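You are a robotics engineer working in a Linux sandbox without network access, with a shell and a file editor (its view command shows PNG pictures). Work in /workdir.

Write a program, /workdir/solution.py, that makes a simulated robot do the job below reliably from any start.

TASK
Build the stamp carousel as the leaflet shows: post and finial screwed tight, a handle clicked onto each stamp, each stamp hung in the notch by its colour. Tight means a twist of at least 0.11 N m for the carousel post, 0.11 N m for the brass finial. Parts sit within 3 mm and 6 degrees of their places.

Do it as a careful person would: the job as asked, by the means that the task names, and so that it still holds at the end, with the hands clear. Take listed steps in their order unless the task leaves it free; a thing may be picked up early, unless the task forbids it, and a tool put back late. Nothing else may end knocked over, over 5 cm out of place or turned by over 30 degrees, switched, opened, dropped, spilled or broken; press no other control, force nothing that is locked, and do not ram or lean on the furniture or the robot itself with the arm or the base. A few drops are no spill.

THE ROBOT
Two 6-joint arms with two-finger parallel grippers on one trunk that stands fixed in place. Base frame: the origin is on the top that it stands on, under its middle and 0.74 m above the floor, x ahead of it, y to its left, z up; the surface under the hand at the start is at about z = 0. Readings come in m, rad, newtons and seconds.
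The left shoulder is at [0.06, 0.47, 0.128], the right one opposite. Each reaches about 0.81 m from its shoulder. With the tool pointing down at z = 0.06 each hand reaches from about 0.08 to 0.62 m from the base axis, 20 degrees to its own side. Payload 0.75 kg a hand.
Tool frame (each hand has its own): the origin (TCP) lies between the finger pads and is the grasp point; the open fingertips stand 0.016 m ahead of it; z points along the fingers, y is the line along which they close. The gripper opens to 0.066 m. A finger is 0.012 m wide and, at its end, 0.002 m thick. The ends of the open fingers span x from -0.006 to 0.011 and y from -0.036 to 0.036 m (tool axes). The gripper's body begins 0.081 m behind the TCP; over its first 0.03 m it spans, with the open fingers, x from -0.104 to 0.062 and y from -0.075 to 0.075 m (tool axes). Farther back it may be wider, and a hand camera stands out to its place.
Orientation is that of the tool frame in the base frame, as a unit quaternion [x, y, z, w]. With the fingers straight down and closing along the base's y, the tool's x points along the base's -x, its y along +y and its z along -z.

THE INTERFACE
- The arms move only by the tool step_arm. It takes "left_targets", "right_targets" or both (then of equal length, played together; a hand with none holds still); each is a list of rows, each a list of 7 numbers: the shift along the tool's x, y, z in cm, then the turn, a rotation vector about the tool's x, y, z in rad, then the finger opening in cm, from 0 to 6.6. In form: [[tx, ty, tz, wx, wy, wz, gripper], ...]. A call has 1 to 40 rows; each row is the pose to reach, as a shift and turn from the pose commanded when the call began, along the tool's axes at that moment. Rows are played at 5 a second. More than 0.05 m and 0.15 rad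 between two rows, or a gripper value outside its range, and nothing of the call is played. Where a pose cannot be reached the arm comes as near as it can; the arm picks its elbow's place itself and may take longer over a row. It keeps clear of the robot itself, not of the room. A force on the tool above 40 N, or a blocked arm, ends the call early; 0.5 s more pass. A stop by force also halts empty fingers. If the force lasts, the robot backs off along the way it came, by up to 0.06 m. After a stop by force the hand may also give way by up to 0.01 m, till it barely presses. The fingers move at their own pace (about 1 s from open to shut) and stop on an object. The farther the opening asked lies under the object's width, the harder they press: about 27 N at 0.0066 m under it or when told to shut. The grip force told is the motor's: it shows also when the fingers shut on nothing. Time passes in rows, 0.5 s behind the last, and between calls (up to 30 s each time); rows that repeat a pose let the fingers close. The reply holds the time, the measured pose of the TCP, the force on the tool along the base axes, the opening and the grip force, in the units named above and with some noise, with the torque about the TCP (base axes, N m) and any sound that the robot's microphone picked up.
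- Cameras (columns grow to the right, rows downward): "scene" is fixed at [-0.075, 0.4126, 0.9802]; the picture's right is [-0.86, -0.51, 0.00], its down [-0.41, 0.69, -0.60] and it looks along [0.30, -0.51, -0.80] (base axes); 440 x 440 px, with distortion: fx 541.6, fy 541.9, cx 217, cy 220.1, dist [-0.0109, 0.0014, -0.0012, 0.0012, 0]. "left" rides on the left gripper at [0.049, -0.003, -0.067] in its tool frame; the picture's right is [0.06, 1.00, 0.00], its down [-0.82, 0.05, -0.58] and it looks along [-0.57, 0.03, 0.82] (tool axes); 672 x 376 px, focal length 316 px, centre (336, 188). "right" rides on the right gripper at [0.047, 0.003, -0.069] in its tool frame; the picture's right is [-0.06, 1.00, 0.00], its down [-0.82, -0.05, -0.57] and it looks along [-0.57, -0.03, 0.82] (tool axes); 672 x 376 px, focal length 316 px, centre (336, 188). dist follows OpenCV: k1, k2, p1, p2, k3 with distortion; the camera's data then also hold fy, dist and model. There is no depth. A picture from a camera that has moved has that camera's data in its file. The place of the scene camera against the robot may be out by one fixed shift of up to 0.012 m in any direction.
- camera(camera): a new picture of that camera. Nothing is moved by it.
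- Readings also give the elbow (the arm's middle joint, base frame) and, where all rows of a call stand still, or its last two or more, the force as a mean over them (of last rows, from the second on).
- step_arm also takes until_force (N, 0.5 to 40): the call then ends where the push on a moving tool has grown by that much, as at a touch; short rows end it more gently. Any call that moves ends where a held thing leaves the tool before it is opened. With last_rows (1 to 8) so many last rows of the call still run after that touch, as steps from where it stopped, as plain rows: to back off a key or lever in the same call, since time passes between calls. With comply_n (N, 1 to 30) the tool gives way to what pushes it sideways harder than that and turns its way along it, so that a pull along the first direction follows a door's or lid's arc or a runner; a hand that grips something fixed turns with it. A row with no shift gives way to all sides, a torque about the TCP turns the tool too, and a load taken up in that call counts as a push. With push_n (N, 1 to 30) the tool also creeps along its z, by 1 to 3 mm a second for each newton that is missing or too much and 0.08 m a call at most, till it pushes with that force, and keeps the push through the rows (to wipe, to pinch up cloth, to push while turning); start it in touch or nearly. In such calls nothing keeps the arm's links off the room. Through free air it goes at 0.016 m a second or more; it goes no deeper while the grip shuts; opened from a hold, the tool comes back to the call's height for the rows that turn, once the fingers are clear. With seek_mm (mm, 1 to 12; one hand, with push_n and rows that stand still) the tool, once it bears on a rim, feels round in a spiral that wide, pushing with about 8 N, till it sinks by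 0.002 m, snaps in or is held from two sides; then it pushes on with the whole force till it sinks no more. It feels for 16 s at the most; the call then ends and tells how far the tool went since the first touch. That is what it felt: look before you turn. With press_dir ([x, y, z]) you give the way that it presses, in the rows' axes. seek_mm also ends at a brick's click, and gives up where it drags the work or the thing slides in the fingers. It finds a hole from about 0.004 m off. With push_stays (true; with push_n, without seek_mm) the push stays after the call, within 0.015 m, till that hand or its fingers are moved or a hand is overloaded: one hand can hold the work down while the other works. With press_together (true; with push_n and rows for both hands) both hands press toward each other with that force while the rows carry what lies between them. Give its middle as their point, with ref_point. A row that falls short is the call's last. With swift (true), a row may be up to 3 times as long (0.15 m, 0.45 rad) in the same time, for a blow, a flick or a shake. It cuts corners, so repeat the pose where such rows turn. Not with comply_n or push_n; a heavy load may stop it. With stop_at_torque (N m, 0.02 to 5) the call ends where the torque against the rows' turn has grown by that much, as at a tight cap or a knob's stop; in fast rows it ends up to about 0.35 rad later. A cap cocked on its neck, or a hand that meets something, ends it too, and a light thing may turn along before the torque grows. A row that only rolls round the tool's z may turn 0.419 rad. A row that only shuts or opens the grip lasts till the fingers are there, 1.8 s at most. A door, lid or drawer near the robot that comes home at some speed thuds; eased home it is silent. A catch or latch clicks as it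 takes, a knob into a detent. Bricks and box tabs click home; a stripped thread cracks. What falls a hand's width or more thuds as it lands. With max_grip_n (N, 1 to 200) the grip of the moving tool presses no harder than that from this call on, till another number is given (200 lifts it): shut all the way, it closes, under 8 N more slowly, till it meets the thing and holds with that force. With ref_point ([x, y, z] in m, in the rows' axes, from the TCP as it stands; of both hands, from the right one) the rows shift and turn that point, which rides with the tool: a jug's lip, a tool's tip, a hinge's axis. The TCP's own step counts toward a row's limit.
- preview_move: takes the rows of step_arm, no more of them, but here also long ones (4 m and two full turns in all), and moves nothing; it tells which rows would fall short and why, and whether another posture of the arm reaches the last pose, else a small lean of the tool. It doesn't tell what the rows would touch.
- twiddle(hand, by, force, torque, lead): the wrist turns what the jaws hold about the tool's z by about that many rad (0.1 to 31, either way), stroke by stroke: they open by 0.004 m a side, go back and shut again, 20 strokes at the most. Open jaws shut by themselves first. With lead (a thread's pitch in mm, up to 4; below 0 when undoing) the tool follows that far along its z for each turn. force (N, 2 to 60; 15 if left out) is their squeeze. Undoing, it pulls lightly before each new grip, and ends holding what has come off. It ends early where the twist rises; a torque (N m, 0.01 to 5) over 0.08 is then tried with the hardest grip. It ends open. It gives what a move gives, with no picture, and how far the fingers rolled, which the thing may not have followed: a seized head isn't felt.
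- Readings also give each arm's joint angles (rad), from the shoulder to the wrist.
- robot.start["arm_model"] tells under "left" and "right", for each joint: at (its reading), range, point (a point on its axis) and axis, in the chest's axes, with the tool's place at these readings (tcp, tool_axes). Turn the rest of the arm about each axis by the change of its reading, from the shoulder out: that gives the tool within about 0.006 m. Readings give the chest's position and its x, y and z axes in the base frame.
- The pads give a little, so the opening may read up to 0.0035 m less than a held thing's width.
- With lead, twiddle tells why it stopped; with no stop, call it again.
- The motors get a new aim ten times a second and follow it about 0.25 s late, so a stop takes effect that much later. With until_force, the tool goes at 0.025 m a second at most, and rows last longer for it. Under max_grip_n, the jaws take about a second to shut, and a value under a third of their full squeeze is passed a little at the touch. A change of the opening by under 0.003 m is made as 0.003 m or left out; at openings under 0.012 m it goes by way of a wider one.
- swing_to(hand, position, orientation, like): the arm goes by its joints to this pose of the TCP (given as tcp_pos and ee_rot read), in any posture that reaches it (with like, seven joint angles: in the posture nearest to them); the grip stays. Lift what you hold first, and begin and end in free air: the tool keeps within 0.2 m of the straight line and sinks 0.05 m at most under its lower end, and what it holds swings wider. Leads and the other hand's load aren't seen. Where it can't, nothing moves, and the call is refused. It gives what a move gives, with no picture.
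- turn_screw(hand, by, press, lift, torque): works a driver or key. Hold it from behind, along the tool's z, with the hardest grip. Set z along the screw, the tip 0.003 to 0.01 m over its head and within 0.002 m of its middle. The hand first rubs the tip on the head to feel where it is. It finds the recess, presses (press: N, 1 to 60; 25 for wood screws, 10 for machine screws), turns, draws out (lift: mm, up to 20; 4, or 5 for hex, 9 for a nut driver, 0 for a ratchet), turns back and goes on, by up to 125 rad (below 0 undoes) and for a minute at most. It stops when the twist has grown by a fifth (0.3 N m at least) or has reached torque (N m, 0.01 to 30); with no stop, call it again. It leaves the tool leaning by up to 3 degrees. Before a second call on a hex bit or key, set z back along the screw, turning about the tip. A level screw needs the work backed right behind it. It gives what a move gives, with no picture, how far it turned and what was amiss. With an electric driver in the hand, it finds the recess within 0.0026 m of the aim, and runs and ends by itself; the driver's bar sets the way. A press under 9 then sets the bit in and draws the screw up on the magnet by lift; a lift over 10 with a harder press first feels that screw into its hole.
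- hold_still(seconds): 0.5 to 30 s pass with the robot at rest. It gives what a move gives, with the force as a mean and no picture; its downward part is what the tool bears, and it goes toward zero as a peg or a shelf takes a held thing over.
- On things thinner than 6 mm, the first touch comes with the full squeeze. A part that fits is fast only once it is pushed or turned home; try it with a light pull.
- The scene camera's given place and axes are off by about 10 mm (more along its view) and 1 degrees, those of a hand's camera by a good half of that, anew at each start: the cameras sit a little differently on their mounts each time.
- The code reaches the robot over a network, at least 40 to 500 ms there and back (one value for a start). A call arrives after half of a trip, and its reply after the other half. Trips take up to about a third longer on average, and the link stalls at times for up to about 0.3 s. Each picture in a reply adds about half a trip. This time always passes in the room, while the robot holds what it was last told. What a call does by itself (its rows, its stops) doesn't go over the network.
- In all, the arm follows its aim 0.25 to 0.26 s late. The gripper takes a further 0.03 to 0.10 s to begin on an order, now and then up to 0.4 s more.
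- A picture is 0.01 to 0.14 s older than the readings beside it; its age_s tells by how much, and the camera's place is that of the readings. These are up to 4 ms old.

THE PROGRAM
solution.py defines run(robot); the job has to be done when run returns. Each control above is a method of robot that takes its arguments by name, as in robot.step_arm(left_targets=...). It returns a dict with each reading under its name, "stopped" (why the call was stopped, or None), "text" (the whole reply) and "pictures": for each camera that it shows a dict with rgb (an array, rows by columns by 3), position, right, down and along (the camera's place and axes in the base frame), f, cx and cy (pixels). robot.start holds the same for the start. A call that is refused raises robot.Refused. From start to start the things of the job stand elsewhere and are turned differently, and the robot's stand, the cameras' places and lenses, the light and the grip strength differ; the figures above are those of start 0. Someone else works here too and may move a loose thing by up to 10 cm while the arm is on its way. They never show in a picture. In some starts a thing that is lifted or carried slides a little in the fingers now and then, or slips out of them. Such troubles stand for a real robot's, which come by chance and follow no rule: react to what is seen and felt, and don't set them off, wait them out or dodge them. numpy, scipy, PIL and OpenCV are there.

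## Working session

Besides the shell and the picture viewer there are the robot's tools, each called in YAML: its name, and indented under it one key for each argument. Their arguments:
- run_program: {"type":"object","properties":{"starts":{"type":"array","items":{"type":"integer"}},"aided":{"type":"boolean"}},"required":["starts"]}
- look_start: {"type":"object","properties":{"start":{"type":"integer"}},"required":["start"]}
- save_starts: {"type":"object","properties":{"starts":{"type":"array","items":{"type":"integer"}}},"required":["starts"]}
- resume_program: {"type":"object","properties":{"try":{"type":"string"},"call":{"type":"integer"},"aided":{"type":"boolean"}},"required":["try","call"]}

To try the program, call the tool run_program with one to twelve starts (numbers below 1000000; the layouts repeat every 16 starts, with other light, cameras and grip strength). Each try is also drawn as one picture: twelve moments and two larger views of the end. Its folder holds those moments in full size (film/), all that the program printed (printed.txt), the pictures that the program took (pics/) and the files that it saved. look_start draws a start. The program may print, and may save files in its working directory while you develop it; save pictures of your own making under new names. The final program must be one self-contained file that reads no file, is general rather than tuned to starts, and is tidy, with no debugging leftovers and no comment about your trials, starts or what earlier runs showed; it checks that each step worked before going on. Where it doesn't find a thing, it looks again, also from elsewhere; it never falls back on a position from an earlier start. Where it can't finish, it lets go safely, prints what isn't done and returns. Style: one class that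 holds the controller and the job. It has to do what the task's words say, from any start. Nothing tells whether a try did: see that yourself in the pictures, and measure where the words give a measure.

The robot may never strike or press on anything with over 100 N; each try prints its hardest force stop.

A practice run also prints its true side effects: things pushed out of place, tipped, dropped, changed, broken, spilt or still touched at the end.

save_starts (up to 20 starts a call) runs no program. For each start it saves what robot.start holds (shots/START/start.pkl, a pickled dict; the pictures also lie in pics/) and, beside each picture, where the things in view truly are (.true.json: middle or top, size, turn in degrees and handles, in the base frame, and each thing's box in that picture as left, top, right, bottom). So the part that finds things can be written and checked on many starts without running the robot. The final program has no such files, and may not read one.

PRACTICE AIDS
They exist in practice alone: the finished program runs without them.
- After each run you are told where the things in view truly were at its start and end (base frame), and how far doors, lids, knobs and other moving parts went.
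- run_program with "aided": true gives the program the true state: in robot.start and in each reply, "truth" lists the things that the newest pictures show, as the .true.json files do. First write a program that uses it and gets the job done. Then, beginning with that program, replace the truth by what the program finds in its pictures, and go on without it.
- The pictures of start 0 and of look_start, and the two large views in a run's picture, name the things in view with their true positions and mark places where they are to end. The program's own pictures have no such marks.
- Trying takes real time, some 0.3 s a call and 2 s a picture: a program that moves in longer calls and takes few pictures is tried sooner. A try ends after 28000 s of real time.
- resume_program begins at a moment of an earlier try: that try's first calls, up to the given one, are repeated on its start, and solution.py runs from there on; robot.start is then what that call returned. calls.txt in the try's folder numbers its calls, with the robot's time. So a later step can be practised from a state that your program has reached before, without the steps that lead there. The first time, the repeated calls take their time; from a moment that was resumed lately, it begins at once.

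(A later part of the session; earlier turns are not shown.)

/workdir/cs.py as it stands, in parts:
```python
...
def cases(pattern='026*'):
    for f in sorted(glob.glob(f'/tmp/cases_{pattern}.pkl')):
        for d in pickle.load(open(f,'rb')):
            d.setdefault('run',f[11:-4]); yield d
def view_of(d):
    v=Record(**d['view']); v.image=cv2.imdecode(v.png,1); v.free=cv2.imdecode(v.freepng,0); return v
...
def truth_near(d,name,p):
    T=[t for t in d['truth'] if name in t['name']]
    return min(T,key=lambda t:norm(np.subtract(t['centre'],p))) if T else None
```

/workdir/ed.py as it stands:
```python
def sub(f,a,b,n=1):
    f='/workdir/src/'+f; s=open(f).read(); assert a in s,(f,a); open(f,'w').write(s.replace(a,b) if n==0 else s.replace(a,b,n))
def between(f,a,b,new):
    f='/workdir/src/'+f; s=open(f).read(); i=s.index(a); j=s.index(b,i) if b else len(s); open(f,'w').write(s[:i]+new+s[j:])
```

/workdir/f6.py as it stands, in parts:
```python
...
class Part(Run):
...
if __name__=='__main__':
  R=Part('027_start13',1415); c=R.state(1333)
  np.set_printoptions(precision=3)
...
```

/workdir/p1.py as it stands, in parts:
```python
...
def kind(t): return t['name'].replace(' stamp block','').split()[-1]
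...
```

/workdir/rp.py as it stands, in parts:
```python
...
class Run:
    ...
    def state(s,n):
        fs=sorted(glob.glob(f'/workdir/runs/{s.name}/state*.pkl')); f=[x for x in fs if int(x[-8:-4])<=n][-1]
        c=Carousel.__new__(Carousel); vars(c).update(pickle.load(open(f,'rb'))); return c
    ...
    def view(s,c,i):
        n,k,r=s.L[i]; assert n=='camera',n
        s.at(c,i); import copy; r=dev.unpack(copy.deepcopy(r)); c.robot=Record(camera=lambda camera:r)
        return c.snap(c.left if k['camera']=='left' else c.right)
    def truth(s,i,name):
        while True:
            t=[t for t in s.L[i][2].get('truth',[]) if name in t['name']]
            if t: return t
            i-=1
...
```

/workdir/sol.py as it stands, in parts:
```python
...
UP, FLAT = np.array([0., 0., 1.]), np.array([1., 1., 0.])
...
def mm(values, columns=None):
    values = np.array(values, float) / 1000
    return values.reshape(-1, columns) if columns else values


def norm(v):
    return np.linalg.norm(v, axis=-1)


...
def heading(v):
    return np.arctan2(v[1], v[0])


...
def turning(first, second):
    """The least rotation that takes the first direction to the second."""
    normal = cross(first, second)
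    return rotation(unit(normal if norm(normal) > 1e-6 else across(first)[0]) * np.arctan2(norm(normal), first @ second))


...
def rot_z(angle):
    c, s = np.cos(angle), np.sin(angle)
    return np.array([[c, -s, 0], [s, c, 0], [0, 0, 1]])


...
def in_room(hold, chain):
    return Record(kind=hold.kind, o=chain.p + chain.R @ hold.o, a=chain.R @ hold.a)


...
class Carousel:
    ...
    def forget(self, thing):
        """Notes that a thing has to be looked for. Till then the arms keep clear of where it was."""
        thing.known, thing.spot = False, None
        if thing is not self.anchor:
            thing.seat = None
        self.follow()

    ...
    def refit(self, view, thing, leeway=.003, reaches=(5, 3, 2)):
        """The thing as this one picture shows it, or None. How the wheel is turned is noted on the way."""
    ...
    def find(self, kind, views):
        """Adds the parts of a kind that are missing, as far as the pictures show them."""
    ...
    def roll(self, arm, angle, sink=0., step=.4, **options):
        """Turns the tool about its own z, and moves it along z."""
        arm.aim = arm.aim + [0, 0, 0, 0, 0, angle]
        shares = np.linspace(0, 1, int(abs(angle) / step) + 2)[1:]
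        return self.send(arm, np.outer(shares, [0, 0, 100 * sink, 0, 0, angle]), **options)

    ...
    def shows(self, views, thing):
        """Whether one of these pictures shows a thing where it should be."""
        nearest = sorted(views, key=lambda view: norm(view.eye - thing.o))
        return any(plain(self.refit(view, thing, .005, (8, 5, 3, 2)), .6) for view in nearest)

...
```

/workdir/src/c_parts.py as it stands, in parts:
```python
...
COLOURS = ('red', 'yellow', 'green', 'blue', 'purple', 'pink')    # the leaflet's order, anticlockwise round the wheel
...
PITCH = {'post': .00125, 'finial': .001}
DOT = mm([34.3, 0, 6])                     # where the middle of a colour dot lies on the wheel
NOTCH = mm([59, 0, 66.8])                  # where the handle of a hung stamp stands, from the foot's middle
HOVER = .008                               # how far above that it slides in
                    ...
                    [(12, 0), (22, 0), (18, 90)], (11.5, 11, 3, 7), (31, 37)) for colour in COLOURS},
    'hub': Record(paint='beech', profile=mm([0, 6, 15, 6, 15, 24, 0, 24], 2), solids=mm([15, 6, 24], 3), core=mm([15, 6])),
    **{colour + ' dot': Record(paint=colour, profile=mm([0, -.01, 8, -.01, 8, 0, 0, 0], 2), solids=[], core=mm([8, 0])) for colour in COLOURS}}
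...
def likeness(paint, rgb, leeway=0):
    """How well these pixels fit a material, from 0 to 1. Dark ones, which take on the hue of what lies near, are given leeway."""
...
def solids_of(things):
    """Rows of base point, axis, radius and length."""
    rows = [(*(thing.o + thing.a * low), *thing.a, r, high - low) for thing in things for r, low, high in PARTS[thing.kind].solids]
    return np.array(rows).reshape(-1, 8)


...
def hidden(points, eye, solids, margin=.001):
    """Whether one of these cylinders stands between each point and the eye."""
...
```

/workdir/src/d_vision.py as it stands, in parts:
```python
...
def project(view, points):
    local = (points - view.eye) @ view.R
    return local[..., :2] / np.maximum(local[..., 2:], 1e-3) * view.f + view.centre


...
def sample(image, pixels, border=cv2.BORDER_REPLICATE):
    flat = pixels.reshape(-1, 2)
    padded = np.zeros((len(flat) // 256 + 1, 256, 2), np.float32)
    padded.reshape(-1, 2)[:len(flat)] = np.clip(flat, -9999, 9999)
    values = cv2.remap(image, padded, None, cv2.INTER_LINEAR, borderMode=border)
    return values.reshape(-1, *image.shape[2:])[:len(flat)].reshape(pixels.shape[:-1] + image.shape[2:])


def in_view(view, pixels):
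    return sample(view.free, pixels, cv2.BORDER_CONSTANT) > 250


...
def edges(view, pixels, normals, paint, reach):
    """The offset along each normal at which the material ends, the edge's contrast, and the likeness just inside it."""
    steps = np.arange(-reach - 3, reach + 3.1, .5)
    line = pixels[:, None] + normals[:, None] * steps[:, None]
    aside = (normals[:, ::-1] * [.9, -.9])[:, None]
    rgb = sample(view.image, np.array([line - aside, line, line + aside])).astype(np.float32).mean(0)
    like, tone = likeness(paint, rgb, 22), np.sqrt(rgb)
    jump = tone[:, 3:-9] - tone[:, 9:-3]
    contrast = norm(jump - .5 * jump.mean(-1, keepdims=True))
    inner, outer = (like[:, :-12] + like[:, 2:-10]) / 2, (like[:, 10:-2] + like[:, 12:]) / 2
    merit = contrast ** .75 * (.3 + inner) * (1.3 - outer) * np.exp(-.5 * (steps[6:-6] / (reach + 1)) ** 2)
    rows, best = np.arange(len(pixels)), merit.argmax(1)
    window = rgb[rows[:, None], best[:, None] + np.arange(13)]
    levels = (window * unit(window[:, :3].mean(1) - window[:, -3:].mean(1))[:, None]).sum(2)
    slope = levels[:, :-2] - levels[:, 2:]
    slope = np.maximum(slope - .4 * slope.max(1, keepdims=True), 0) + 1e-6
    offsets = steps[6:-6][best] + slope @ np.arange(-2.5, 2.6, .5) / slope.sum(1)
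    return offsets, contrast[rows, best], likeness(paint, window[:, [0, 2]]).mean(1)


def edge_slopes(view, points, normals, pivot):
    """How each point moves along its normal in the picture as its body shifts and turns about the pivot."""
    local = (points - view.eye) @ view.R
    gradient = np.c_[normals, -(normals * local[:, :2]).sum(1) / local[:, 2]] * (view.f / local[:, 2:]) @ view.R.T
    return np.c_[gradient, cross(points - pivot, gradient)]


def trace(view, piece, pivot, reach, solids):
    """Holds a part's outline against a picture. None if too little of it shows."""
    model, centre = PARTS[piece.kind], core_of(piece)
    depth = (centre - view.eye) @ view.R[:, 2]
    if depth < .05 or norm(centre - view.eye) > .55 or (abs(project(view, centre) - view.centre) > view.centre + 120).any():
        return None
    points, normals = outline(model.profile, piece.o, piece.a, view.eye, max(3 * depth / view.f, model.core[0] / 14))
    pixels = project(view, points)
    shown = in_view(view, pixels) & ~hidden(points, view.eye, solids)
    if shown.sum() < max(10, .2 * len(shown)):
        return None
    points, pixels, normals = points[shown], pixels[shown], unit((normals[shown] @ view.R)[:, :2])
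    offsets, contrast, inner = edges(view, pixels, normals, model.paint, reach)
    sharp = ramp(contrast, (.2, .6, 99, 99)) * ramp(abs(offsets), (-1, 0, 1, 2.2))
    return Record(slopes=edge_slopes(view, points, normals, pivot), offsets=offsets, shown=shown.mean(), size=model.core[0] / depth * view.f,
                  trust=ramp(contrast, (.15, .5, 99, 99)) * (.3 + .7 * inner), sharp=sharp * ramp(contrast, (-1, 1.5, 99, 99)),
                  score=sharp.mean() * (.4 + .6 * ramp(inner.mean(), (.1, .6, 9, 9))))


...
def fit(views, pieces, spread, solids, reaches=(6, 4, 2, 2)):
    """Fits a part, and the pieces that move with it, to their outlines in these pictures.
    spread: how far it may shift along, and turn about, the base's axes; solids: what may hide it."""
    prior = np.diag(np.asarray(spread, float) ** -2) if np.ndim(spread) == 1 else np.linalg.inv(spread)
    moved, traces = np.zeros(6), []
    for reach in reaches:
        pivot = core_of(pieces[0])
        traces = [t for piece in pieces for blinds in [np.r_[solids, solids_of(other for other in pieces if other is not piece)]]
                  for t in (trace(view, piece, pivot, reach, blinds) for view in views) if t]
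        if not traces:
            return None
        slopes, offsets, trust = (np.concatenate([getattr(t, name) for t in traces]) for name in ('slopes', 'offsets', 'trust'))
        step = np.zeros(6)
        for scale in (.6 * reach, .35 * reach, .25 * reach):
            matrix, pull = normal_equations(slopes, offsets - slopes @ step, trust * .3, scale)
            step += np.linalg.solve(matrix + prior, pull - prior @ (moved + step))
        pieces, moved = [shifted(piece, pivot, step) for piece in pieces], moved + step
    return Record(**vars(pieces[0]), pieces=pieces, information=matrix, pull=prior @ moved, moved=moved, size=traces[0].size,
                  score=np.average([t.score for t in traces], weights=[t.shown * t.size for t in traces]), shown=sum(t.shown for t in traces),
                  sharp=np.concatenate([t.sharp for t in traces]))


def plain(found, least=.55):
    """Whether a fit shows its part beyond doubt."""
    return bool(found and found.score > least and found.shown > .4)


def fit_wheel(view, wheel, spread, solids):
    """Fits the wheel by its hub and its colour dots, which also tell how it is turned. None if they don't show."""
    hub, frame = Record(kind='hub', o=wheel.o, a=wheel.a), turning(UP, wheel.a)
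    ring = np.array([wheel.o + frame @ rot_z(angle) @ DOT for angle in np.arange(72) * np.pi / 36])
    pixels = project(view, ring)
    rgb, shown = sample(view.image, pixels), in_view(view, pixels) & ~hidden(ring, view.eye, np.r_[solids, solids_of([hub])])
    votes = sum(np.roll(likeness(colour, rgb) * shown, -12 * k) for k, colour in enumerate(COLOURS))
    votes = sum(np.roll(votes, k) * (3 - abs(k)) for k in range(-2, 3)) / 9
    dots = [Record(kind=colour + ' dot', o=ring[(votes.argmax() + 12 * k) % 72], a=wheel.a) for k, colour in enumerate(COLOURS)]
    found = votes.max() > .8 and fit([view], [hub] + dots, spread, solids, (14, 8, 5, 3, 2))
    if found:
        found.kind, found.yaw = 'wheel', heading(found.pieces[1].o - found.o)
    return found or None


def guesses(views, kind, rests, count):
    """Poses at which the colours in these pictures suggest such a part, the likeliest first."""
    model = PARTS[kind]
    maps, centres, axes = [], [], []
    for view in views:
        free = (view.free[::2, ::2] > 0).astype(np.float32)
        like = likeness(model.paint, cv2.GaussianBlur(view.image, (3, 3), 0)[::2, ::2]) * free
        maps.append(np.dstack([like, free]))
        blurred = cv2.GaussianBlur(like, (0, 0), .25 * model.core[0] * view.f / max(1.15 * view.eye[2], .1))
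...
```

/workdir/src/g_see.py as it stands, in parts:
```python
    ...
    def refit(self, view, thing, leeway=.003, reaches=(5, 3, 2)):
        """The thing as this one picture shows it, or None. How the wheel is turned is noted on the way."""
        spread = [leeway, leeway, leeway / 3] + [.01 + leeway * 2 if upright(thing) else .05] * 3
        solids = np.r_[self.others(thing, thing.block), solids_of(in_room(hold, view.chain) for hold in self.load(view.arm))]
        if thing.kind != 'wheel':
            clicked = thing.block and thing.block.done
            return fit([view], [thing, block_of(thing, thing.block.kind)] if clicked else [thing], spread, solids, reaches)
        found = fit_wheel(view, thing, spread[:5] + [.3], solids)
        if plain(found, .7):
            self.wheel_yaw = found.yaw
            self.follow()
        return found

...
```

```bash
cd /workdir && export OMP_NUM_THREADS=1 OPENBLAS_NUM_THREADS=1 && cp -r src src_027 && cat > /tmp/e.py <<'E'
from ed import *
sub('c_parts.py',"DOT = mm([34.3, 0, 6])  ","DOT = mm([34, 0, 6])    ")
sub('c_parts.py',"NOTCH = mm([59, 0, 66.8])","NOTCH = mm([58, 0, 66.8])")
sub('c_parts.py',"""    'hub': Record(""","""    'rim': Record(paint='beech', profile=mm([0, 0, 75.3, 0, 75.3, 8, 0, 8], 2), solids=[], core=mm([55, 4])),
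    'hub': Record(""")
sub('d_vision.py',"max(10, .2 * len(shown))","max(10, .1 * len(shown))")
sub('d_vision.py',"likeness(paint, window[:, [0, 2]]).mean(1)","likeness(paint, window[:, [0, 2]], 8).mean(1)")
sub('d_vision.py',"""    return Record(slopes=edge_slopes(view, points, normals, pivot), offsets=offsets, shown=shown.mean(), size=model.core[0] / depth * view.f,
""","""    return Record(kind=piece.kind, shown=shown.mean(), size=model.core[0] / depth * view.f,
                  slopes=edge_slopes(view, points, normals, pivot), offsets=offsets,
""")
sub('d_vision.py',"pieces=pieces, information=matrix,","pieces=pieces, traces=traces, information=matrix,")
between('d_vision.py','def fit_wheel','def guesses','''def fit_wheel(view, wheel, spread, solids):
    """Fits the wheel by its hub, its rim and its colour dots. The heading of the red notch is None unless a dot shows well."""
    pieces, frame = [Record(kind=kind, o=wheel.o, a=wheel.a) for kind in ('hub', 'rim')], turning(UP, wheel.a)
    ring = np.array([wheel.o + frame @ rot_z(angle) @ DOT for angle in np.arange(72) * np.pi / 36])
    pixels = project(view, ring)
    rgb, shown = sample(view.image, pixels), in_view(view, pixels) & ~hidden(ring, view.eye, np.r_[solids, solids_of(pieces)])
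    votes = sum(np.roll(likeness(colour, rgb) * shown, -12 * k) for k, colour in enumerate(COLOURS))
    votes = sum(np.roll(votes, k) * (3 - abs(k)) for k in range(-2, 3)) / 9
    if votes.max() > .8:
        pieces += [Record(kind=colour + ' dot', o=ring[(votes.argmax() + 12 * k) % 72], a=wheel.a) for k, colour in enumerate(COLOURS)]
    found = fit([view], pieces, spread, solids, (14, 8, 5, 3, 2))
    if found:
        dots = sum(t.score * t.shown for t in found.traces if t.kind.endswith('dot'))
        found.kind, found.yaw = 'wheel', heading(found.pieces[2].o - found.o) if dots > .9 else None
    return found


''')
sub('g_see.py',"        if plain(found, .7):\n            self.wheel_yaw","        if plain(found) and found.yaw is not None:\n            self.wheel_yaw")
E
python3 /tmp/e.py 2>&1 || PYTHONPATH=. python3 /tmp/e.py; python3 build.py; cat > f17.py <<'E'
from cs import *
import importlib.util,os
wrap=lambda a:(a+np.pi)%(2*np.pi)-np.pi
rows=[]
for d in cases('02[67]*'):
    if d['what']=='hold' and d['first'].kind=='wheel':
        v=view_of(d); frame=np.kron(np.eye(2),v.chain.R); g=in_room(d['first'],v.chain)
        r=fit_wheel(v,g,frame*np.square([.003,.001,.003,.03,.1,.3])@frame.T,np.zeros((0,8))); what='hold'
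    elif d['what']=='spot' and d['thing'].kind=='wheel':
        v=view_of(d); S=np.r_[solids_of(d['things']),solids_of(in_room(h,v.chain) for h in d['held'])]; g=d['thing']
        r=fit_wheel(v,g,[.003,.003,.001,.016,.016,.3],S); what='slide' if d['held'] else 'spot'
    else: continue
    t=truth_near(d,'wheel',g.o)
    if not t: continue
    e=r and (r.o+r.a*.012-t['centre'])*1e3; eo=d['result'] and (d['result'].o+UP*.012-t['centre'])*1e3
    rows.append((d['run'],d['n'],what,r,e,eo,t))
import pickle
for what in ('hold','spot','slide'):
    S=[x for x in rows if x[2]==what]; print(what,len(S),'none',sum(x[3] is None for x in S),'low',sum(x[3] is not None and x[3].score<.5 for x in S),'score pct',np.percentile([x[3].score*100 for x in S if x[3]],[2,10,50]),'noyaw',sum(x[3] is not None and x[3].yaw is None for x in S))
    D=np.array([x[4]-x[5] for x in S if x[3] and x[5] is not None]); print('   new-old',D.mean(0),D.std(0),abs(D).max(0))
    for x in S:
        if x[3] is None or x[5] is None or x[3].score<.5 or norm(x[4]-x[5])>1.5: print('    ',x[0][2:],x[1],x[4],x[5],x[3] and f"s{x[3].score:.2f} sharp {x[3].sharp.mean():.2f} v{x[3].shown:.1f} "+' '.join(f'{t.kind[:3]}{t.score:.1f}/{t.shown:.1f}' for t in x[3].traces))
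E
python3 f17.py | cut -c1-190
```

```text
hold 132 none 0 low 0 score pct [75.2 78.4 89.9] noyaw 0
   new-old [-1.2  1.3  3.1] [1.2 1.2 2.2] [3.4 3.5 5.5]
     6_start0 108 [ 4.6 -0.9  0.1] [ 4.1 -2.7 -1.9] s0.90 sharp 0.93 v4.5 hub0.9/0.6 rim0.7/0.3 red1.0/0.7 gre1.0/1.0 blu1.0/1.0 pur1.0/0.9
     6_start0 110 [ 4.8 -0.9  0.9] [ 6.  -1.7 -4.6] s0.88 sharp 0.92 v4.5 hub1.0/0.6 rim0.7/0.3 red1.0/0.7 gre1.0/1.0 blu1.0/1.0 pur1.0/0.9
     6_start0 112 [ 4.2 -1.   0.1] [ 6.  -3.1 -5. ] s0.92 sharp 0.94 v4.5 hub1.0/0.6 rim0.8/0.3 red1.0/0.7 gre1.0/1.0 blu1.0/1.0 pur1.0/0.9
     6_start0 114 [ 4.7 -1.3  0.8] [ 6.2 -3.  -4.5] s0.91 sharp 0.94 v4.5 hub1.0/0.6 rim0.8/0.3 red1.0/0.7 gre1.0/1.0 blu1.0/1.0 pur1.0/0.9
     6_start0 116 [ 4.4 -1.3  0.9] [ 6.  -3.2 -4.3] s0.91 sharp 0.93 v4.5 hub0.9/0.6 rim0.7/0.3 red1.0/0.7 gre1.0/1.0 blu1.0/1.0 pur1.0/0.9
     6_start0 122 [ 3.8 -1.1  0.6] [ 5.9 -3.5 -4.7] s0.93 sharp 0.94 v4.7 hub1.0/0.5 rim0.8/0.3 red1.0/0.8 gre1.0/1.0 blu1.0/1.0 pur1.0/0.8 pin1.0/0.2
     6_start0 124 [ 3.6 -0.7  0.1] [ 5.8 -3.3 -5.2] s0.91 sharp 0.94 v4.7 hub1.0/0.5 rim0.7/0.3 red1.0/0.8 gre1.0/1.0 blu1.0/1.0 pur1.0/0.8 pin1.0/0.2
     6_start0 126 [ 4.2 -1.1  0.6] [ 6.2 -3.7 -4.5] s0.91 sharp 0.94 v4.7 hub0.9/0.5 rim0.8/0.3 red1.0/0.8 gre1.0/1.0 blu1.0/1.0 pur1.0/0.8 pin0.8/0.2
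     6_start0 128 [ 4.6 -1.1  0.2] [ 6.8 -4.1 -4.8] s0.78 sharp 0.87 v4.7 hub1.0/0.6 rim0.4/0.3 red0.7/0.8 gre1.0/1.0 blu1.0/1.0 pur1.0/0.8 pin0.8/0.3
     6_start0 132 [ 5.2 -1.8 -0.9] [ 7.4 -4.8 -4.3] s0.64 sharp 0.73 v4.6 hub0.9/0.6 rim0.2/0.3 red0.1/0.7 gre1.0/1.0 blu0.9/1.0 pur1.0/0.8 pin0.2/0.2
     6_start0 134 [ 4.5 -0.7  0.4] [ 7.2 -4.2 -4.4] s0.92 sharp 0.94 v4.8 hub0.9/0.5 rim0.8/0.3 red1.0/0.8 gre1.0/1.0 blu1.0/1.0 pur1.0/0.8 pin1.0/0.3
     6_start0 136 [ 4.3 -0.5  1.2] [ 6.5 -3.4 -3.9] s0.91 sharp 0.94 v4.8 hub0.9/0.5 rim0.7/0.3 red1.0/0.8 gre1.0/1.0 blu1.0/1.0 pur1.0/0.8 pin0.8/0.3
     6_start0 138 [ 4.2 -1.1  0.4] [ 6.4 -4.  -4.7] s0.92 sharp 0.95 v4.8 hub0.9/0.5 rim0.8/0.3 red1.0/0.8 gre1.0/1.0 blu1.0/1.0 pur1.0/0.8 pin0.9/0.3
     6_start0 142 [ 4.5 -0.9  0.5] [ 6.8 -3.9 -4.6] s0.91 sharp 0.94 v4.7 hub0.9/0.5 rim0.8/0.3 red1.0/0.8 gre1.0/1.0 blu1.0/1.0 pur1.0/0.8 pin0.9/0.2
     6_start0 144 [ 3.8 -1.3  0.3] [ 6.1 -4.  -4.4] s0.91 sharp 0.94 v4.7 hub0.9/0.5 rim0.8/0.3 red1.0/0.8 gre1.0/1.0 blu1.0/1.0 pur1.0/0.8 pin0.8/0.2
     6_start0 146 [ 4.8 -1.3  0.4] [ 6.8 -3.9 -4.3] s0.91 sharp 0.94 v4.7 hub1.0/0.5 rim0.7/0.3 red1.0/0.8 gre1.0/1.0 blu1.0/1.0 pur1.0/0.8 pin0.7/0.2
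     6_start0 148 [ 4.9 -1.2  1.2] [ 6.9 -4.2 -3.9] s0.92 sharp 0.95 v4.7 hub1.0/0.5 rim0.8/0.3 red1.0/0.8 gre1.0/1.0 blu1.0/1.0 pur1.0/0.8 pin0.7/0.2
     6_start0 150 [ 4.4 -1.5  0. ] [ 6.5 -4.  -4.7] s0.90 sharp 0.94 v4.7 hub1.0/0.5 rim0.7/0.3 red1.0/0.8 gre1.0/1.0 blu1.0/1.0 pur1.0/0.8 pin0.8/0.2
     6_start0 154 [ 4.1 -0.7  0.5] [ 6.8 -3.6 -4.2] s0.90 sharp 0.93 v4.8 hub0.9/0.6 rim0.7/0.3 red1.0/0.9 gre1.0/1.0 blu1.0/1.0 pur1.0/0.7 pin0.9/0.3
     6_start0 156 [ 3.9 -1.3  0.3] [ 6.5 -4.7 -4.2] s0.72 sharp 0.80 v4.8 hub0.9/0.6 rim0.4/0.3 red0.4/0.9 gre1.0/1.0 blu1.0/1.0 pur1.0/0.7 pin0.7/0.3
     6_start0 158 [ 3.9 -1.  -0.1] [ 5.7 -3.4 -5.5] s0.87 sharp 0.88 v4.9 hub0.7/0.6 rim0.7/0.3 red1.0/1.0 gre1.0/1.0 blu1.0/1.0 pur1.0/0.7 pin0.5/0.3
     6_start0 160 [ 3.9 -0.3  0.5] [ 5.7 -2.6 -4.9] s0.86 sharp 0.87 v4.9 hub0.7/0.6 rim0.7/0.3 red1.0/1.0 gre1.0/1.0 blu1.0/1.0 pur1.0/0.7 pin0.5/0.3
     6_start0 162 [ 3.8 -1.   0.5] [ 5.6 -3.3 -4.9] s0.86 sharp 0.87 v4.9 hub0.7/0.6 rim0.7/0.3 red1.0/1.0 gre1.0/1.0 blu1.0/1.0 pur1.0/0.7 pin0.5/0.3
     6_start0 164 [ 4.2 -1.2  0.1] [ 5.8 -3.5 -4.7] s0.77 sharp 0.79 v4.8 hub0.7/0.6 rim0.6/0.3 red0.4/0.9 gre1.0/1.0 blu1.0/1.0 pur1.0/0.7 pin0.5/0.3
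     6_start0 172 [ 4.  -1.   0.8] [ 5.8 -3.3 -4.2] s0.77 sharp 0.80 v4.8 hub0.8/0.6 rim0.6/0.3 red0.5/1.0 gre1.0/1.0 blu1.0/1.0 pur1.0/0.7 pin0.5/0.3
     6_start0 174 [ 3.7 -1.3  0.2] [ 5.6 -3.8 -5.1] s0.87 sharp 0.87 v4.9 hub0.7/0.6 rim0.8/0.3 red1.0/1.0 gre1.0/1.0 blu1.0/1.0 pur1.0/0.7 pin0.5/0.3
     6_start0 176 [ 4. -1.  1.] [ 5.8 -3.2 -4.4] s0.85 sharp 0.87 v4.9 hub0.7/0.6 rim0.7/0.3 red1.0/1.0 gre1.0/1.0 blu1.0/1.0 pur1.0/0.7 pin0.4/0.2
     6_start0 178 [ 4.2 -0.7  0.7] [ 6.1 -2.6 -4.3] s0.86 sharp 0.87 v4.9 hub0.7/0.6 rim0.7/0.3 red1.0/1.0 gre1.0/1.0 blu1.0/1.0 pur1.0/0.7 pin0.5/0.2
     6_start0 180 [ 3.9 -1.1  0.9] [ 5.6 -3.4 -4.5] s0.87 sharp 0.87 v4.9 hub0.7/0.6 rim0.8/0.3 red1.0/1.0 gre1.0/1.0 blu1.0/1.0 pur1.0/0.7 pin0.4/0.3
     6_start0 182 [ 4.2 -1.4  0.2] [ 5.9 -3.7 -5.2] s0.87 sharp 0.87 v4.9 hub0.7/0.6 rim0.8/0.3 red1.0/1.0 gre1.0/1.0 blu1.0/1.0 pur1.0/0.7 pin0.4/0.3
     6_start0 186 [ 4.3 -0.5  1. ] [ 6.1 -2.8 -4.4] s0.74 sharp 0.80 v4.9 hub0.8/0.6 rim0.4/0.3 red0.7/1.0 gre1.0/1.0 blu1.0/1.0 pur1.0/0.7 pin0.6/0.3
     6_start0 188 [ 4.4 -0.9  0.6] [ 6.2 -3.2 -4.8] s0.85 sharp 0.87 v4.9 hub0.7/0.6 rim0.7/0.3 red1.0/1.0 gre1.0/1.0 blu1.0/1.0 pur1.0/0.7 pin0.4/0.3
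     6_start0 190 [ 3.8 -0.3  0.8] [ 5.7 -2.6 -4.6] s0.79 sharp 0.84 v4.9 hub0.7/0.6 rim0.5/0.3 red0.9/1.0 gre1.0/1.0 blu1.0/1.0 pur1.0/0.7 pin0.6/0.3
     6_start0 192 [ 3.9 -0.8  0.3] [ 5.7 -3.  -5. ] s0.76 sharp 0.82 v4.9 hub0.8/0.6 rim0.5/0.3 red0.8/1.0 gre1.0/1.0 blu1.0/1.0 pur1.0/0.7 pin0.6/0.3
     6_start0 194 [ 4.2 -1.3 -0.3] [ 5.9 -3.4 -5.3] s0.78 sharp 0.80 v4.8 hub0.8/0.6 rim0.6/0.3 red0.5/1.0 gre1.0/1.0 blu1.0/1.0 pur1.0/0.7 pin0.6/0.3
     6_start0 198 [ 4.1 -1.   0.6] [ 6.2 -3.4 -4.8] s0.89 sharp 0.90 v4.9 hub0.8/0.6 rim0.8/0.3 red1.0/1.0 gre1.0/1.0 blu1.0/1.0 pur1.0/0.7 pin0.6/0.2
     6_start0 200 [ 4.7 -1.1  0.5] [ 6.9 -3.5 -4.8] s0.77 sharp 0.83 v4.9 hub0.8/0.6 rim0.4/0.3 red0.8/1.0 gre1.0/1.0 blu1.0/1.0 pur1.0/0.7 pin0.6/0.3
     6_start0 202 [4.  0.1 0.3] [ 5.8 -1.4 -4.7] s0.88 sharp 0.90 v5.0 hub0.8/0.7 rim0.7/0.3 red1.0/1.0 gre1.0/1.0 blu1.0/1.0 pur1.0/0.7 pin0.5/0.3
     6_start0 204 [ 3.9 -0.9  0.2] [ 5.4 -3.  -5.3] s0.78 sharp 0.85 v4.9 hub0.9/0.6 rim0.5/0.3 red0.8/1.0 gre1.0/1.0 blu1.0/1.0 pur1.0/0.7 pin0.6/0.3
     6_start0 206 [ 4.4 -0.3  0.3] [ 6.  -2.3 -5.2] s0.77 sharp 0.84 v4.9 hub0.9/0.6 rim0.5/0.3 red0.7/1.0 gre1.0/1.0 blu1.0/1.0 pur1.0/0.7 pin0.6/0.3
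     6_start0 208 [ 4.1 -0.6 -0.3] [ 5.7 -2.6 -5.8] s0.80 sharp 0.86 v5.0 hub0.9/0.6 rim0.5/0.3 red0.9/1.0 gre1.0/1.0 blu1.0/1.0 pur1.0/0.7 pin0.6/0.3
     6_start0 216 [ 3.7 -0.8  1.1] [ 5.4 -2.7 -4.4] s0.79 sharp 0.86 v4.9 hub0.9/0.6 rim0.5/0.3 red0.9/1.0 gre1.0/1.0 blu1.0/1.0 pur1.0/0.7 pin0.6/0.3
     6_start0 220 [ 3.6 -2.1  0.8] [ 4.2 -4.7 -4.7] s0.94 sharp 0.94 v4.9 hub0.9/0.7 rim0.9/0.3 red1.0/1.0 gre1.0/1.0 blu1.0/1.0 pur1.0/0.7 pin1.0/0.2
     6_start0 235 [ 4.  -1.2 -0.1] [ 3.5 -2.4 -2. ] s0.91 sharp 0.94 v4.5 hub1.0/0.6 rim0.7/0.3 red1.0/0.7 gre1.0/1.0 blu1.0/0.9 pur1.0/1.0
     6_start0 237 [ 4.6 -0.9  0.1] [ 4.2 -2.2 -1.8] s0.89 sharp 0.93 v4.5 hub1.0/0.6 rim0.7/0.3 red1.0/0.7 gre1.0/1.0 blu1.0/0.9 pur1.0/1.0
     6_start0 239 [ 4.  -0.9  0.6] [ 3.3 -1.9 -1.3] s0.91 sharp 0.94 v4.5 hub1.0/0.6 rim0.7/0.3 red1.0/0.7 gre1.0/1.0 blu1.0/0.9 pur1.0/1.0
     6_start0 247 [ 4.6 -0.4  0.1] [ 4.5 -0.7 -5.3] s0.83 sharp 0.87 v4.6 hub0.9/0.6 rim0.6/0.3 red0.5/0.7 gre1.0/1.0 blu1.0/1.0 pur1.0/1.0
     6_start0 249 [ 4.1 -0.9  0.2] [ 4.5 -1.5 -5.1] s0.78 sharp 0.85 v4.6 hub0.9/0.6 rim0.5/0.3 red0.5/0.7 gre1.0/1.0 blu1.0/1.0 pur1.0/1.0
     6_start0 251 [ 3.8 -1.1  0.2] [ 5.5 -2.8 -5. ] s0.84 sharp 0.88 v4.6 hub1.0/0.6 rim0.6/0.3 red0.6/0.7 gre1.0/1.0 blu1.0/1.0 pur1.0/1.0
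     6_start0 253 [ 4.5 -1.4  0.4] [ 4.8 -1.9 -4.9] s0.85 sharp 0.88 v4.6 hub0.9/0.6 rim0.7/0.3 red0.5/0.7 gre1.0/1.0 blu1.0/1.0 pur1.0/1.0
     6_start0 255 [ 4.2 -0.7 -0.3] [ 6.1 -2.6 -5.4] s0.86 sharp 0.88 v4.6 hub0.9/0.6 rim0.7/0.3 red0.6/0.7 gre1.0/1.0 blu1.0/1.0 pur1.0/1.0
     6_start0 257 [ 3.7 -1.3 -0.7] [ 3.6 -1.8 -6.1] s0.79 sharp 0.85 v4.6 hub0.9/0.6 rim0.5/0.3 red0.4/0.6 gre1.0/1.0 blu1.0/1.0 pur1.0/1.0
     6_start0 266 [ 4.1 -0.2  0.7] [ 6.8 -2.1 -3.6] s0.82 sharp 0.87 v4.6 hub1.0/0.5 rim0.6/0.3 red0.5/0.7 gre1.0/1.0 blu1.0/1.0 pur1.0/1.0
     6_start0 268 [ 3.7 -1.   0.5] [ 6.6 -3.  -4.2] s0.90 sharp 0.93 v4.6 hub0.9/0.5 rim0.7/0.3 red1.0/0.7 gre1.0/1.0 blu1.0/1.0 pur1.0/1.0
     6_start0 270 [ 4.8 -1.1 -0.2] [ 7.6 -3.1 -4.4] s0.85 sharp 0.87 v4.6 hub0.9/0.5 rim0.7/0.3 red0.5/0.7 gre1.0/1.0 blu1.0/1.0 pur1.0/1.0
     6_start0 272 [ 4.  -0.9  0.6] [ 6.9 -3.2 -4.1] s0.89 sharp 0.92 v4.6 hub0.9/0.5 rim0.7/0.3 red1.0/0.7 gre1.0/1.0 blu1.0/1.0 pur1.0/1.0
     6_start0 281 [ 3.8 -0.4 -0.6] [ 7.1 -3.2 -4.5] s0.80 sharp 0.85 v4.7 hub1.0/0.5 rim0.5/0.3 red0.4/0.8 gre1.0/1.0 blu1.0/1.0 pur1.0/1.0
     6_start0 283 [ 4.6 -0.7 -0.3] [ 8.  -4.  -4.5] s0.80 sharp 0.84 v4.7 hub0.9/0.5 rim0.6/0.3 red0.4/0.8 gre1.0/1.0 blu1.0/1.0 pur1.0/1.0
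     6_start0 285 [ 4.3 -0.7 -0. ] [ 6.6 -2.8 -4.1] s0.81 sharp 0.83 v4.7 hub0.8/0.5 rim0.7/0.3 red0.4/0.8 gre1.0/1.0 blu1.0/1.0 pur1.0/1.0
     6_start0 287 [ 5.  -0.6 -0.4] [ 7.4 -3.1 -4.9] s0.81 sharp 0.84 v4.7 hub0.9/0.5 rim0.7/0.3 red0.4/0.8 gre1.0/1.0 blu1.0/1.0 pur1.0/1.0
     6_start0 292 [ 5.  -0.8 -0.2] [ 7.6 -2.8 -4.2] s0.81 sharp 0.84 v4.7 hub0.9/0.5 rim0.7/0.4 red0.4/0.8 gre1.0/1.0 blu1.0/1.0 pur1.0/1.0
     6_start0 294 [ 4.3 -1.5 -1. ] [ 6.9 -3.6 -5.1] s0.76 sharp 0.82 v4.7 hub0.9/0.5 rim0.5/0.3 red0.4/0.8 gre1.0/1.0 blu1.0/1.0 pur1.0/1.0
     6_start0 296 [ 4.7 -0.5 -0.5] [ 7.1 -2.6 -5.3] s0.91 sharp 0.93 v4.8 hub0.9/0.5 rim0.8/0.4 red1.0/0.9 gre1.0/1.0 blu1.0/1.0 pur1.0/1.0
     6_start0 298 [ 4.3 -0.7 -0.1] [ 6.9 -3.1 -5.3] s0.79 sharp 0.84 v4.7 hub0.8/0.5 rim0.5/0.3 red0.6/0.8 gre1.0/1.0 blu1.0/1.0 pur1.0/1.0
     6_start0 300 [ 4.5 -0.8 -0.4] [ 7.  -3.1 -5.1] s0.85 sharp 0.85 v4.7 hub0.8/0.5 rim0.8/0.3 red0.4/0.8 gre1.0/1.0 blu1.0/1.0 pur1.0/1.0
     6_start0 302 [ 4.1 -0.6  0.6] [ 6.7 -2.9 -4.6] s0.76 sharp 0.83 v4.7 hub0.8/0.5 rim0.4/0.3 red0.6/0.8 gre1.0/1.0 blu1.0/1.0 pur1.0/1.0
     6_start0 309 [ 4.1 -1.   0.1] [ 6.7 -3.2 -4.7] s0.80 sharp 0.83 v4.7 hub0.8/0.5 rim0.6/0.3 red0.4/0.8 gre1.0/1.0 blu1.0/1.0 pur1.0/1.0
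     6_start0 311 [ 4.1 -1.5 -0.2] [ 6.7 -3.7 -4.9] s0.77 sharp 0.81 v4.7 hub0.8/0.5 rim0.5/0.3 red0.4/0.8 gre1.0/1.0 blu1.0/1.0 pur1.0/1.0
     6_start0 313 [ 5.  -0.9 -0. ] [ 7.6 -3.2 -4.7] s0.79 sharp 0.83 v4.7 hub0.9/0.5 rim0.6/0.3 red0.4/0.8 gre1.0/1.0 blu1.0/1.0 pur1.0/1.0
     6_start0 315 [ 4.9 -0.4 -0.4] [ 7.5 -2.7 -5.2] s0.84 sharp 0.84 v4.7 hub0.8/0.5 rim0.7/0.3 red0.4/0.8 gre1.0/1.0 blu1.0/1.0 pur1.0/1.0
     6_start0 320 [ 3.8 -0.9  0.7] [ 6.6 -3.2 -4.6] s0.90 sharp 0.92 v4.8 hub0.8/0.5 rim0.8/0.3 red1.0/0.9 gre1.0/1.0 blu1.0/1.0 pur1.0/1.0
     6_start0 322 [ 4.7 -0.7 -0.2] [ 7.2 -2.9 -5. ] s0.84 sharp 0.85 v4.7 hub0.8/0.5 rim0.7/0.3 red0.4/0.8 gre1.0/1.0 blu1.0/1.0 pur1.0/1.0
     6_start0 324 [ 3.9 -1.3 -0.2] [ 6.4 -3.6 -4.9] s0.86 sharp 0.86 v4.7 hub0.8/0.5 rim0.8/0.3 red0.5/0.8 gre1.0/1.0 blu1.0/1.0 pur1.0/1.0
     6_start0 326 [ 4.5 -1.1 -0.4] [ 7.  -3.3 -5.2] s0.81 sharp 0.84 v4.7 hub0.8/0.5 rim0.6/0.3 red0.5/0.8 gre1.0/1.0 blu1.0/1.0 pur1.0/1.0
     6_start0 331 [ 4.1 -1.1  0.5] [ 6.8 -2.9 -4.4] s0.91 sharp 0.91 v4.8 hub0.8/0.6 rim0.8/0.3 red1.0/0.9 gre1.0/1.0 blu1.0/1.0 pur1.0/1.0
     6_start0 333 [ 3.7 -0.5 -0.5] [ 6.  -2.2 -4.8] s0.81 sharp 0.84 v4.8 hub0.8/0.5 rim0.6/0.3 red0.5/0.9 gre1.0/1.0 blu1.0/1.0 pur1.0/1.0
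     6_start0 335 [ 4.2 -1.1  0.2] [ 6.6 -3.2 -4.6] s0.83 sharp 0.84 v4.7 hub0.8/0.5 rim0.7/0.3 red0.5/0.8 gre1.0/1.0 blu1.0/1.0 pur1.0/1.0
     6_start0 337 [ 4.  -1.1 -0.3] [ 6.5 -3.4 -5.1] s0.83 sharp 0.85 v4.8 hub0.8/0.5 rim0.7/0.3 red0.5/0.9 gre1.0/1.0 blu1.0/1.0 pur1.0/1.0
     6_start0 339 [ 4.2 -1.  -0.3] [ 6.6 -3.1 -5.1] s0.85 sharp 0.86 v4.8 hub0.8/0.5 rim0.8/0.3 red0.5/0.9 gre1.0/1.0 blu1.0/1.0 pur1.0/1.0
     6_start0 351 [ 4.2 -0.8  0.4] [ 6.6 -2.7 -4.4] s0.84 sharp 0.86 v4.8 hub0.9/0.5 rim0.7/0.3 red0.5/0.9 gre1.0/1.0 blu1.0/1.0 pur1.0/1.0
spot 126 none 0 low 2 score pct [70.7 76.3 87.9] noyaw 1
   new-old [-0.   0.1  0.5] [0.4 0.5 0.7] [1.2 1.9 2.1]
     6_start0 378 [ 3.9 -0.4  0.4] [ 3.2 -2.3 -1.8] s0.76 sharp 0.80 v4.1 hub0.8/0.7 rim0.5/0.4 red1.0/1.0 yel1.0/1.0 gre1.0/1.0
     6_start0 386 [ 4.3 -0.4  0.1] [ 3.6 -2.3 -1.9] s0.74 sharp 0.79 v4.1 hub0.8/0.7 rim0.4/0.4 red1.0/1.0 yel1.0/1.0 gre0.9/1.0
     6_start0 395 [ 4.1 -0.4 -0.1] [ 3.4 -2.  -1.9] s0.70 sharp 0.74 v4.1 hub0.8/0.7 rim0.4/0.4 red1.0/1.0 yel1.0/1.0 gre0.8/1.0
     6_start0 403 [ 3.8 -0.9 -0.2] [ 3.2 -2.4 -1.7] s0.72 sharp 0.74 v4.2 hub0.8/0.6 rim0.5/0.4 red1.0/1.0 yel1.0/0.9 gre0.6/1.0 pin1.0/0.3
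     6_start0 412 [ 4.4 -0.6  0.6] [ 3.6 -2.3 -1.4] s0.78 sharp 0.81 v4.1 hub0.8/0.7 rim0.5/0.4 red1.0/1.0 yel1.0/1.0 gre1.0/1.0
     6_start0 422 [ 3.7 -0.8 -0. ] [ 3.  -2.7 -2. ] s0.73 sharp 0.77 v4.1 hub0.8/0.7 rim0.4/0.4 red1.0/1.0 yel1.0/1.0 gre0.9/1.0
     6_start0 432 [ 4.1 -1.1  0.7] [ 5.3 -2.7 -1.4] s0.93 sharp 0.92 v4.5 hub0.9/0.6 rim0.8/0.4 red1.0/0.3 gre1.0/0.5 blu1.0/1.0 pur1.0/1.0 pin1.0/0.7
     6_start0 444 [ 4.5 -0.7 -0. ] [ 4.7 -1.3 -1.8] s0.83 sharp 0.83 v6.6 hub1.0/0.7 rim0.6/0.7 red1.0/1.0 yel0.8/0.7 gre1.0/0.6 blu1.0/1.0 pur1.0/1.0 pin1.0/1.0
     7_start1 223 [1.4 1.9 1.4] [1.2 2.5 0. ] s0.78 sharp 0.84 v6.9 hub0.9/0.7 rim0.7/0.8 red1.0/0.6 yel0.5/1.0 gre0.4/1.0 blu1.0/1.0 pur1.0/1.0 pin1.0/0.8
     7_start1 861 [0.8 1.8 1.8] [0.5 2.5 0.4] s0.87 sharp 0.90 v6.7 hub0.9/0.7 rim0.9/0.7 red1.0/0.6 yel0.8/1.0 gre0.4/1.0 blu1.0/1.0 pur1.0/1.0 pin0.9/0.8
     7_start12 807 [2.5 0.9 1.2] [ 2.5 -0.1 -0.2] s0.90 sharp 0.92 v3.8 hub0.5/0.4 rim0.9/0.5 red1.0/0.9 yel1.0/1.0 gre1.0/0.7 blu1.0/0.3
     7_start14 170 [-56.6   3.1   0.8] None s0.22 sharp 0.21 v1.4 hub0.3/1.0 rim0.2/0.4
     7_start14 770 [1.8 0.5 0.9] [ 2.3 -0.4 -0.2] s0.93 sharp 0.91 v5.3 hub0.9/0.7 rim0.9/0.5 red1.0/1.0 yel1.0/0.8 gre1.0/0.7 blu1.0/0.6 pur1.0/1.0
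     7_start15 138 [-19.6  53.5   0.3] None s0.24 sharp 0.27 v6.1 hub0.3/1.0 rim0.1/0.4 red0.1/1.0 yel0.0/1.0 gre0.0/0.3 blu0.1/0.4 pur1.0/1.0 pin0.1/1.0
slide 216 none 0 low 0 score pct [70.7 78.2 91.5] noyaw 15
   new-old [0.1 0.  0.5] [0.6 0.5 0.4] [1.5 1.3 2.4]
     6_start0 364 [ 3.9 -0.3  0.3] [ 3.2 -1.  -1.9] s0.70 sharp 0.80 v5.1 hub0.9/0.7 rim0.4/0.4 red1.0/1.0 yel1.0/1.0 gre0.3/1.0 pin1.0/1.0
     6_start0 366 [ 3.6 -0.4  0.3] [ 3.2 -1.1 -1.8] s0.71 sharp 0.81 v5.1 hub0.9/0.7 rim0.4/0.4 red1.0/1.0 yel1.0/1.0 gre0.3/1.0 pin1.0/1.0
     6_start0 368 [ 3.9 -0.8  0. ] [ 3.1 -1.5 -2.4] s0.78 sharp 0.88 v5.0 hub0.9/0.7 rim0.6/0.4 red1.0/1.0 yel1.0/1.0 gre0.4/1.0 pin1.0/1.0
     6_start0 507 [ 3.5 -0.3 -0.6] None s0.99 sharp 0.95 v3.6 hub1.0/0.7 red1.0/1.0 yel1.0/0.9 gre1.0/1.0
     6_start0 539 [ 4.8 -0.7  0.4] None s0.99 sharp 0.97 v4.1 hub1.0/0.7 red1.0/1.0 yel1.0/0.4 gre1.0/0.8 pur1.0/0.7 pin1.0/0.4
     6_start0 581 [ 4.7 -0.5  0.1] None s0.99 sharp 0.98 v4.2 hub1.0/0.7 red1.0/1.0 yel1.0/0.5 gre1.0/0.8 pur1.0/0.8 pin1.0/0.4
     6_start0 768 [ 4.5 -0.9  0.4] None s1.00 sharp 0.99 v4.2 hub1.0/0.7 red1.0/0.9 yel1.0/0.5 gre1.0/1.0 blu1.0/0.4 pur1.0/0.7
     6_start0 813 [ 4.4 -1.   0.6] None s1.00 sharp 1.00 v4.2 hub1.0/0.6 yel1.0/0.7 gre1.0/0.4 blu1.0/1.0 pur1.0/0.6 pin1.0/1.0
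     6_start0 840 [ 4.4 -1.1  0.6] None s1.00 sharp 1.00 v4.1 hub1.0/0.7 yel1.0/1.0 gre1.0/0.6 blu1.0/1.0 pur1.0/0.3 pin1.0/0.5
     6_start0 1007 [ 5.2 -0.9  0.4] None s1.00 sharp 1.00 v4.3 hub1.0/0.7 red1.0/0.4 yel1.0/0.7 blu1.0/1.0 pur1.0/0.5 pin1.0/1.0
     6_start0 1145 [ 4.4 -0.7 -0. ] None s0.98 sharp 0.98 v3.7 hub0.9/0.7 red1.0/1.0 yel1.0/1.0 gre1.0/1.0
     6_start1 272 [0.9 1.2 1.1] None s0.97 sharp 0.99 v4.6 hub0.9/0.7 red1.0/1.0 yel1.0/0.5 gre1.0/1.0 pur1.0/0.9 pin1.0/0.5
     6_start1 295 [0.7 0.9 0.7] None s0.91 sharp 1.00 v3.9 hub0.6/0.6 red1.0/1.0 gre1.0/0.3 pur1.0/1.0 pin1.0/1.0
     6_start1 317 [1.5 1.3 1.1] None s0.95 sharp 0.99 v4.4 hub0.8/0.6 red1.0/1.0 yel1.0/0.5 gre1.0/0.7 pur1.0/1.0 pin1.0/0.6
     6_start2 306 [-0.1 -4.5 -0.7] None s0.96 sharp 0.97 v4.0 hub0.9/0.7 red1.0/1.0 gre1.0/0.3 pur1.0/1.0 pin1.0/1.0
     6_start2 493 [-0.6 -3.7 -0.5] None s1.00 sharp 1.00 v4.7 hub1.0/0.7 red1.0/0.7 yel1.0/1.0 gre1.0/0.5 blu1.0/0.8 pin1.0/1.0
     6_start2 605 [-0.5 -3.9 -0.7] None s0.99 sharp 0.98 v4.8 hub1.0/0.7 red1.0/1.0 gre1.0/1.0 blu1.0/0.6 pur1.0/1.0 pin1.0/0.6
     6_start2 631 [-0.4 -4.  -0.5] None s0.99 sharp 0.97 v3.7 hub1.0/0.7 red1.0/1.0 pur1.0/1.0 pin1.0/1.0
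     6_start2 674 [-0.1 -4.1 -0.6] None s0.98 sharp 0.99 v3.8 hub0.9/0.7 yel1.0/0.4 gre1.0/0.6 blu1.0/1.0 pur1.0/0.7 pin1.0/0.4
     6_start4 290 [11.2  0.4  0.1] None s0.97 sharp 0.95 v2.7 hub0.9/0.3 red1.0/0.4 pur1.0/1.0 pin1.0/1.0
     6_start4 1037 [11.3  1.8  0.4] None s0.97 sharp 0.99 v3.6 hub0.9/0.5 yel1.0/0.4 gre1.0/0.3 blu1.0/1.0 pur1.0/0.6 pin1.0/0.7
     7_start0 307 [ 4.3 -1.1  0.9] [ 3.4 -0.3 -0. ] s0.91 sharp 0.91 v2.4 hub0.9/0.7 rim0.8/0.3 red1.0/0.5 gre1.0/0.3 pur1.0/0.6
     7_start0 309 [ 4.  -1.2 -0.3] None s0.90 sharp 0.84 v1.1 hub0.8/0.7 rim0.9/0.4
     7_start0 370 [ 4.2 -0.7  0.7] None s0.88 sharp 0.89 v2.3 hub0.9/0.7 rim0.8/0.3 red1.0/0.3 gre1.0/0.5 pur1.0/0.4
     7_start0 524 [ 4.4 -0.2  1. ] [ 3.1 -0.5  0.1] s0.85 sharp 0.90 v2.4 hub1.0/0.7 rim0.7/0.3 yel1.0/0.5 blu1.0/0.6 pin1.0/0.3
     7_start0 526 [ 4.  -0.5 -0.2] None s0.94 sharp 0.93 v1.1 hub1.0/0.7 rim0.9/0.4
     7_start0 664 [ 4.3 -0.8  0.5] None s0.85 sharp 0.91 v1.7 hub0.8/0.7 rim0.9/0.4 red1.0/0.6
     7_start0 721 [ 4.  -1.2 -0.5] None s0.81 sharp 0.79 v0.5 rim0.8/0.5
     7_start0 957 [4.  0.2 1.4] [ 4.8 -1.1  0.4] s0.92 sharp 0.96 v2.9 hub0.7/0.4 rim0.9/0.3 blu1.0/0.5 pur1.0/0.6 pin1.0/1.0
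     7_start0 1102 [ 4.1 -0.6  1.2] [ 5.5 -0.5  0.1] s0.90 sharp 0.93 v2.2 hub0.8/0.4 rim0.9/0.4 red1.0/1.0 pin1.0/0.3
     7_start1 288 [0.9 2.  1.1] [2.  1.1 0.2] s0.92 sharp 0.96 v2.8 hub0.9/0.7 rim0.9/0.2 red1.0/0.4 gre1.0/0.3 pur1.0/0.8 pin1.0/0.3
     7_start1 361 [1.  1.7 2.1] [2.4 1.7 1.2] s0.93 sharp 0.95 v3.0 hub0.9/0.7 rim0.9/0.2 yel0.9/0.6 gre1.0/0.5 blu1.0/1.0
     7_start1 363 [1.2 1.5 1.8] [2.7 1.5 1. ] s0.85 sharp 0.86 v2.3 hub0.6/0.5 rim0.8/0.4 gre1.0/0.4 blu1.0/1.0
     7_start1 457 [0.9 1.2 1.7] [1.6 2.3 0.8] s0.79 sharp 0.87 v2.2 hub0.6/0.5 rim0.7/0.4 blu1.0/0.4 pur1.0/1.0
     7_start1 547 [ 1.4  2.  -0.3] None s0.75 sharp 0.68 v1.1 hub0.5/0.7 rim0.9/0.3
     7_start1 609 [ 1.1  1.9 -0.2] None s0.72 sharp 0.65 v1.1 hub0.4/0.7 rim0.9/0.3
     7_start1 667 [1.3 1.4 1.3] [ 0.3  1.9 -0. ] s0.96 sharp 0.96 v1.8 rim1.0/0.3 yel0.9/0.5 gre1.0/1.0
     7_start1 669 [1.3 2.1 1.1] [ 0.5  2.5 -0.1] s0.90 sharp 0.92 v2.2 hub0.9/0.2 rim0.9/0.4 yel0.9/0.7 gre1.0/1.0
     7_start1 755 [0.8 1.6 1.6] [-0.4  1.3  0.5] s0.95 sharp 0.95 v2.2 hub0.9/0.7 rim1.0/0.4 red1.0/0.8 pin1.0/0.3
     7_start1 847 [0.3 1.9 1.4] [0.1 0.5 0.4] s0.97 sharp 0.95 v2.8 hub0.9/0.7 rim1.0/0.2 yel1.0/0.3 blu1.0/0.8 pur1.0/0.4 pin1.0/0.5
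     7_start12 588 [2.9 0.3 1.1] [ 1.9 -0.7  0.1] s0.87 sharp 0.88 v2.5 hub0.6/0.3 rim0.9/0.5 red1.0/1.0 pin1.0/0.7
     7_start12 740 [2.9 0.8 0.8] None s0.84 sharp 0.85 v2.0 hub0.6/0.7 rim0.9/0.3 red1.0/0.7 yel1.0/0.2
     7_start14 509 [ 2.8  0.8 -1. ] None s0.80 sharp 0.78 v0.4 rim0.8/0.4
     7_start14 564 [ 2.3  0.6 -0.9] None s0.82 sharp 0.81 v0.4 rim0.8/0.4
     7_start14 858 [ 2.1  0.8 -0. ] None s0.93 sharp 0.90 v1.1 hub0.9/0.7 rim0.9/0.4
```

```bash
cd /workdir && export OMP_NUM_THREADS=1 OPENBLAS_NUM_THREADS=1 && cat > f18.py <<'E'
from f6 import *
R=Part('027_start13',620); c=R.state(570)
for arm in c.arms: arm.held=None
V=[R.view(c,i) for i in range(580,620) if R.L[i][0]=='camera']
print(len(V),c.wheel.o,R.truth(615,'wheel')[0]['centre'])
for v in V:
    f=c.refit(v,c.wheel,.005,(8,5,3,2))
    if f: print(f"{f.score:.2f} {f.shown:.1f}",f.moved[:3]*1e3,f.yaw,plain(f,.6))
print(c.shows(V,c.wheel))
c.forget(c.wheel); c.find('wheel',V); print(c.wheel.known,c.wheel.o)
E
python3 f18.py
```

```text
18 [ 0.4 -0.2  0.1] [0.388, -0.183, 0.108]
0.38 0.2 [-11.1   7.1  -1.2] None False
0.25 0.8 [-0.9 -2.6  0.6] None False
0.30 0.4 [3.4 3.  0.2] None False
0.30 1.3 [ 5.2 -0.5  0.7] None False
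0.30 1.4 [4.  1.4 1.7] None False
0.24 1.1 [ 0.1 -2.9 -0.1] None False
0.24 0.2 [-1.1 -1.7 -0.2] None False
False
True [ 0.4 -0.2  0.1]
```

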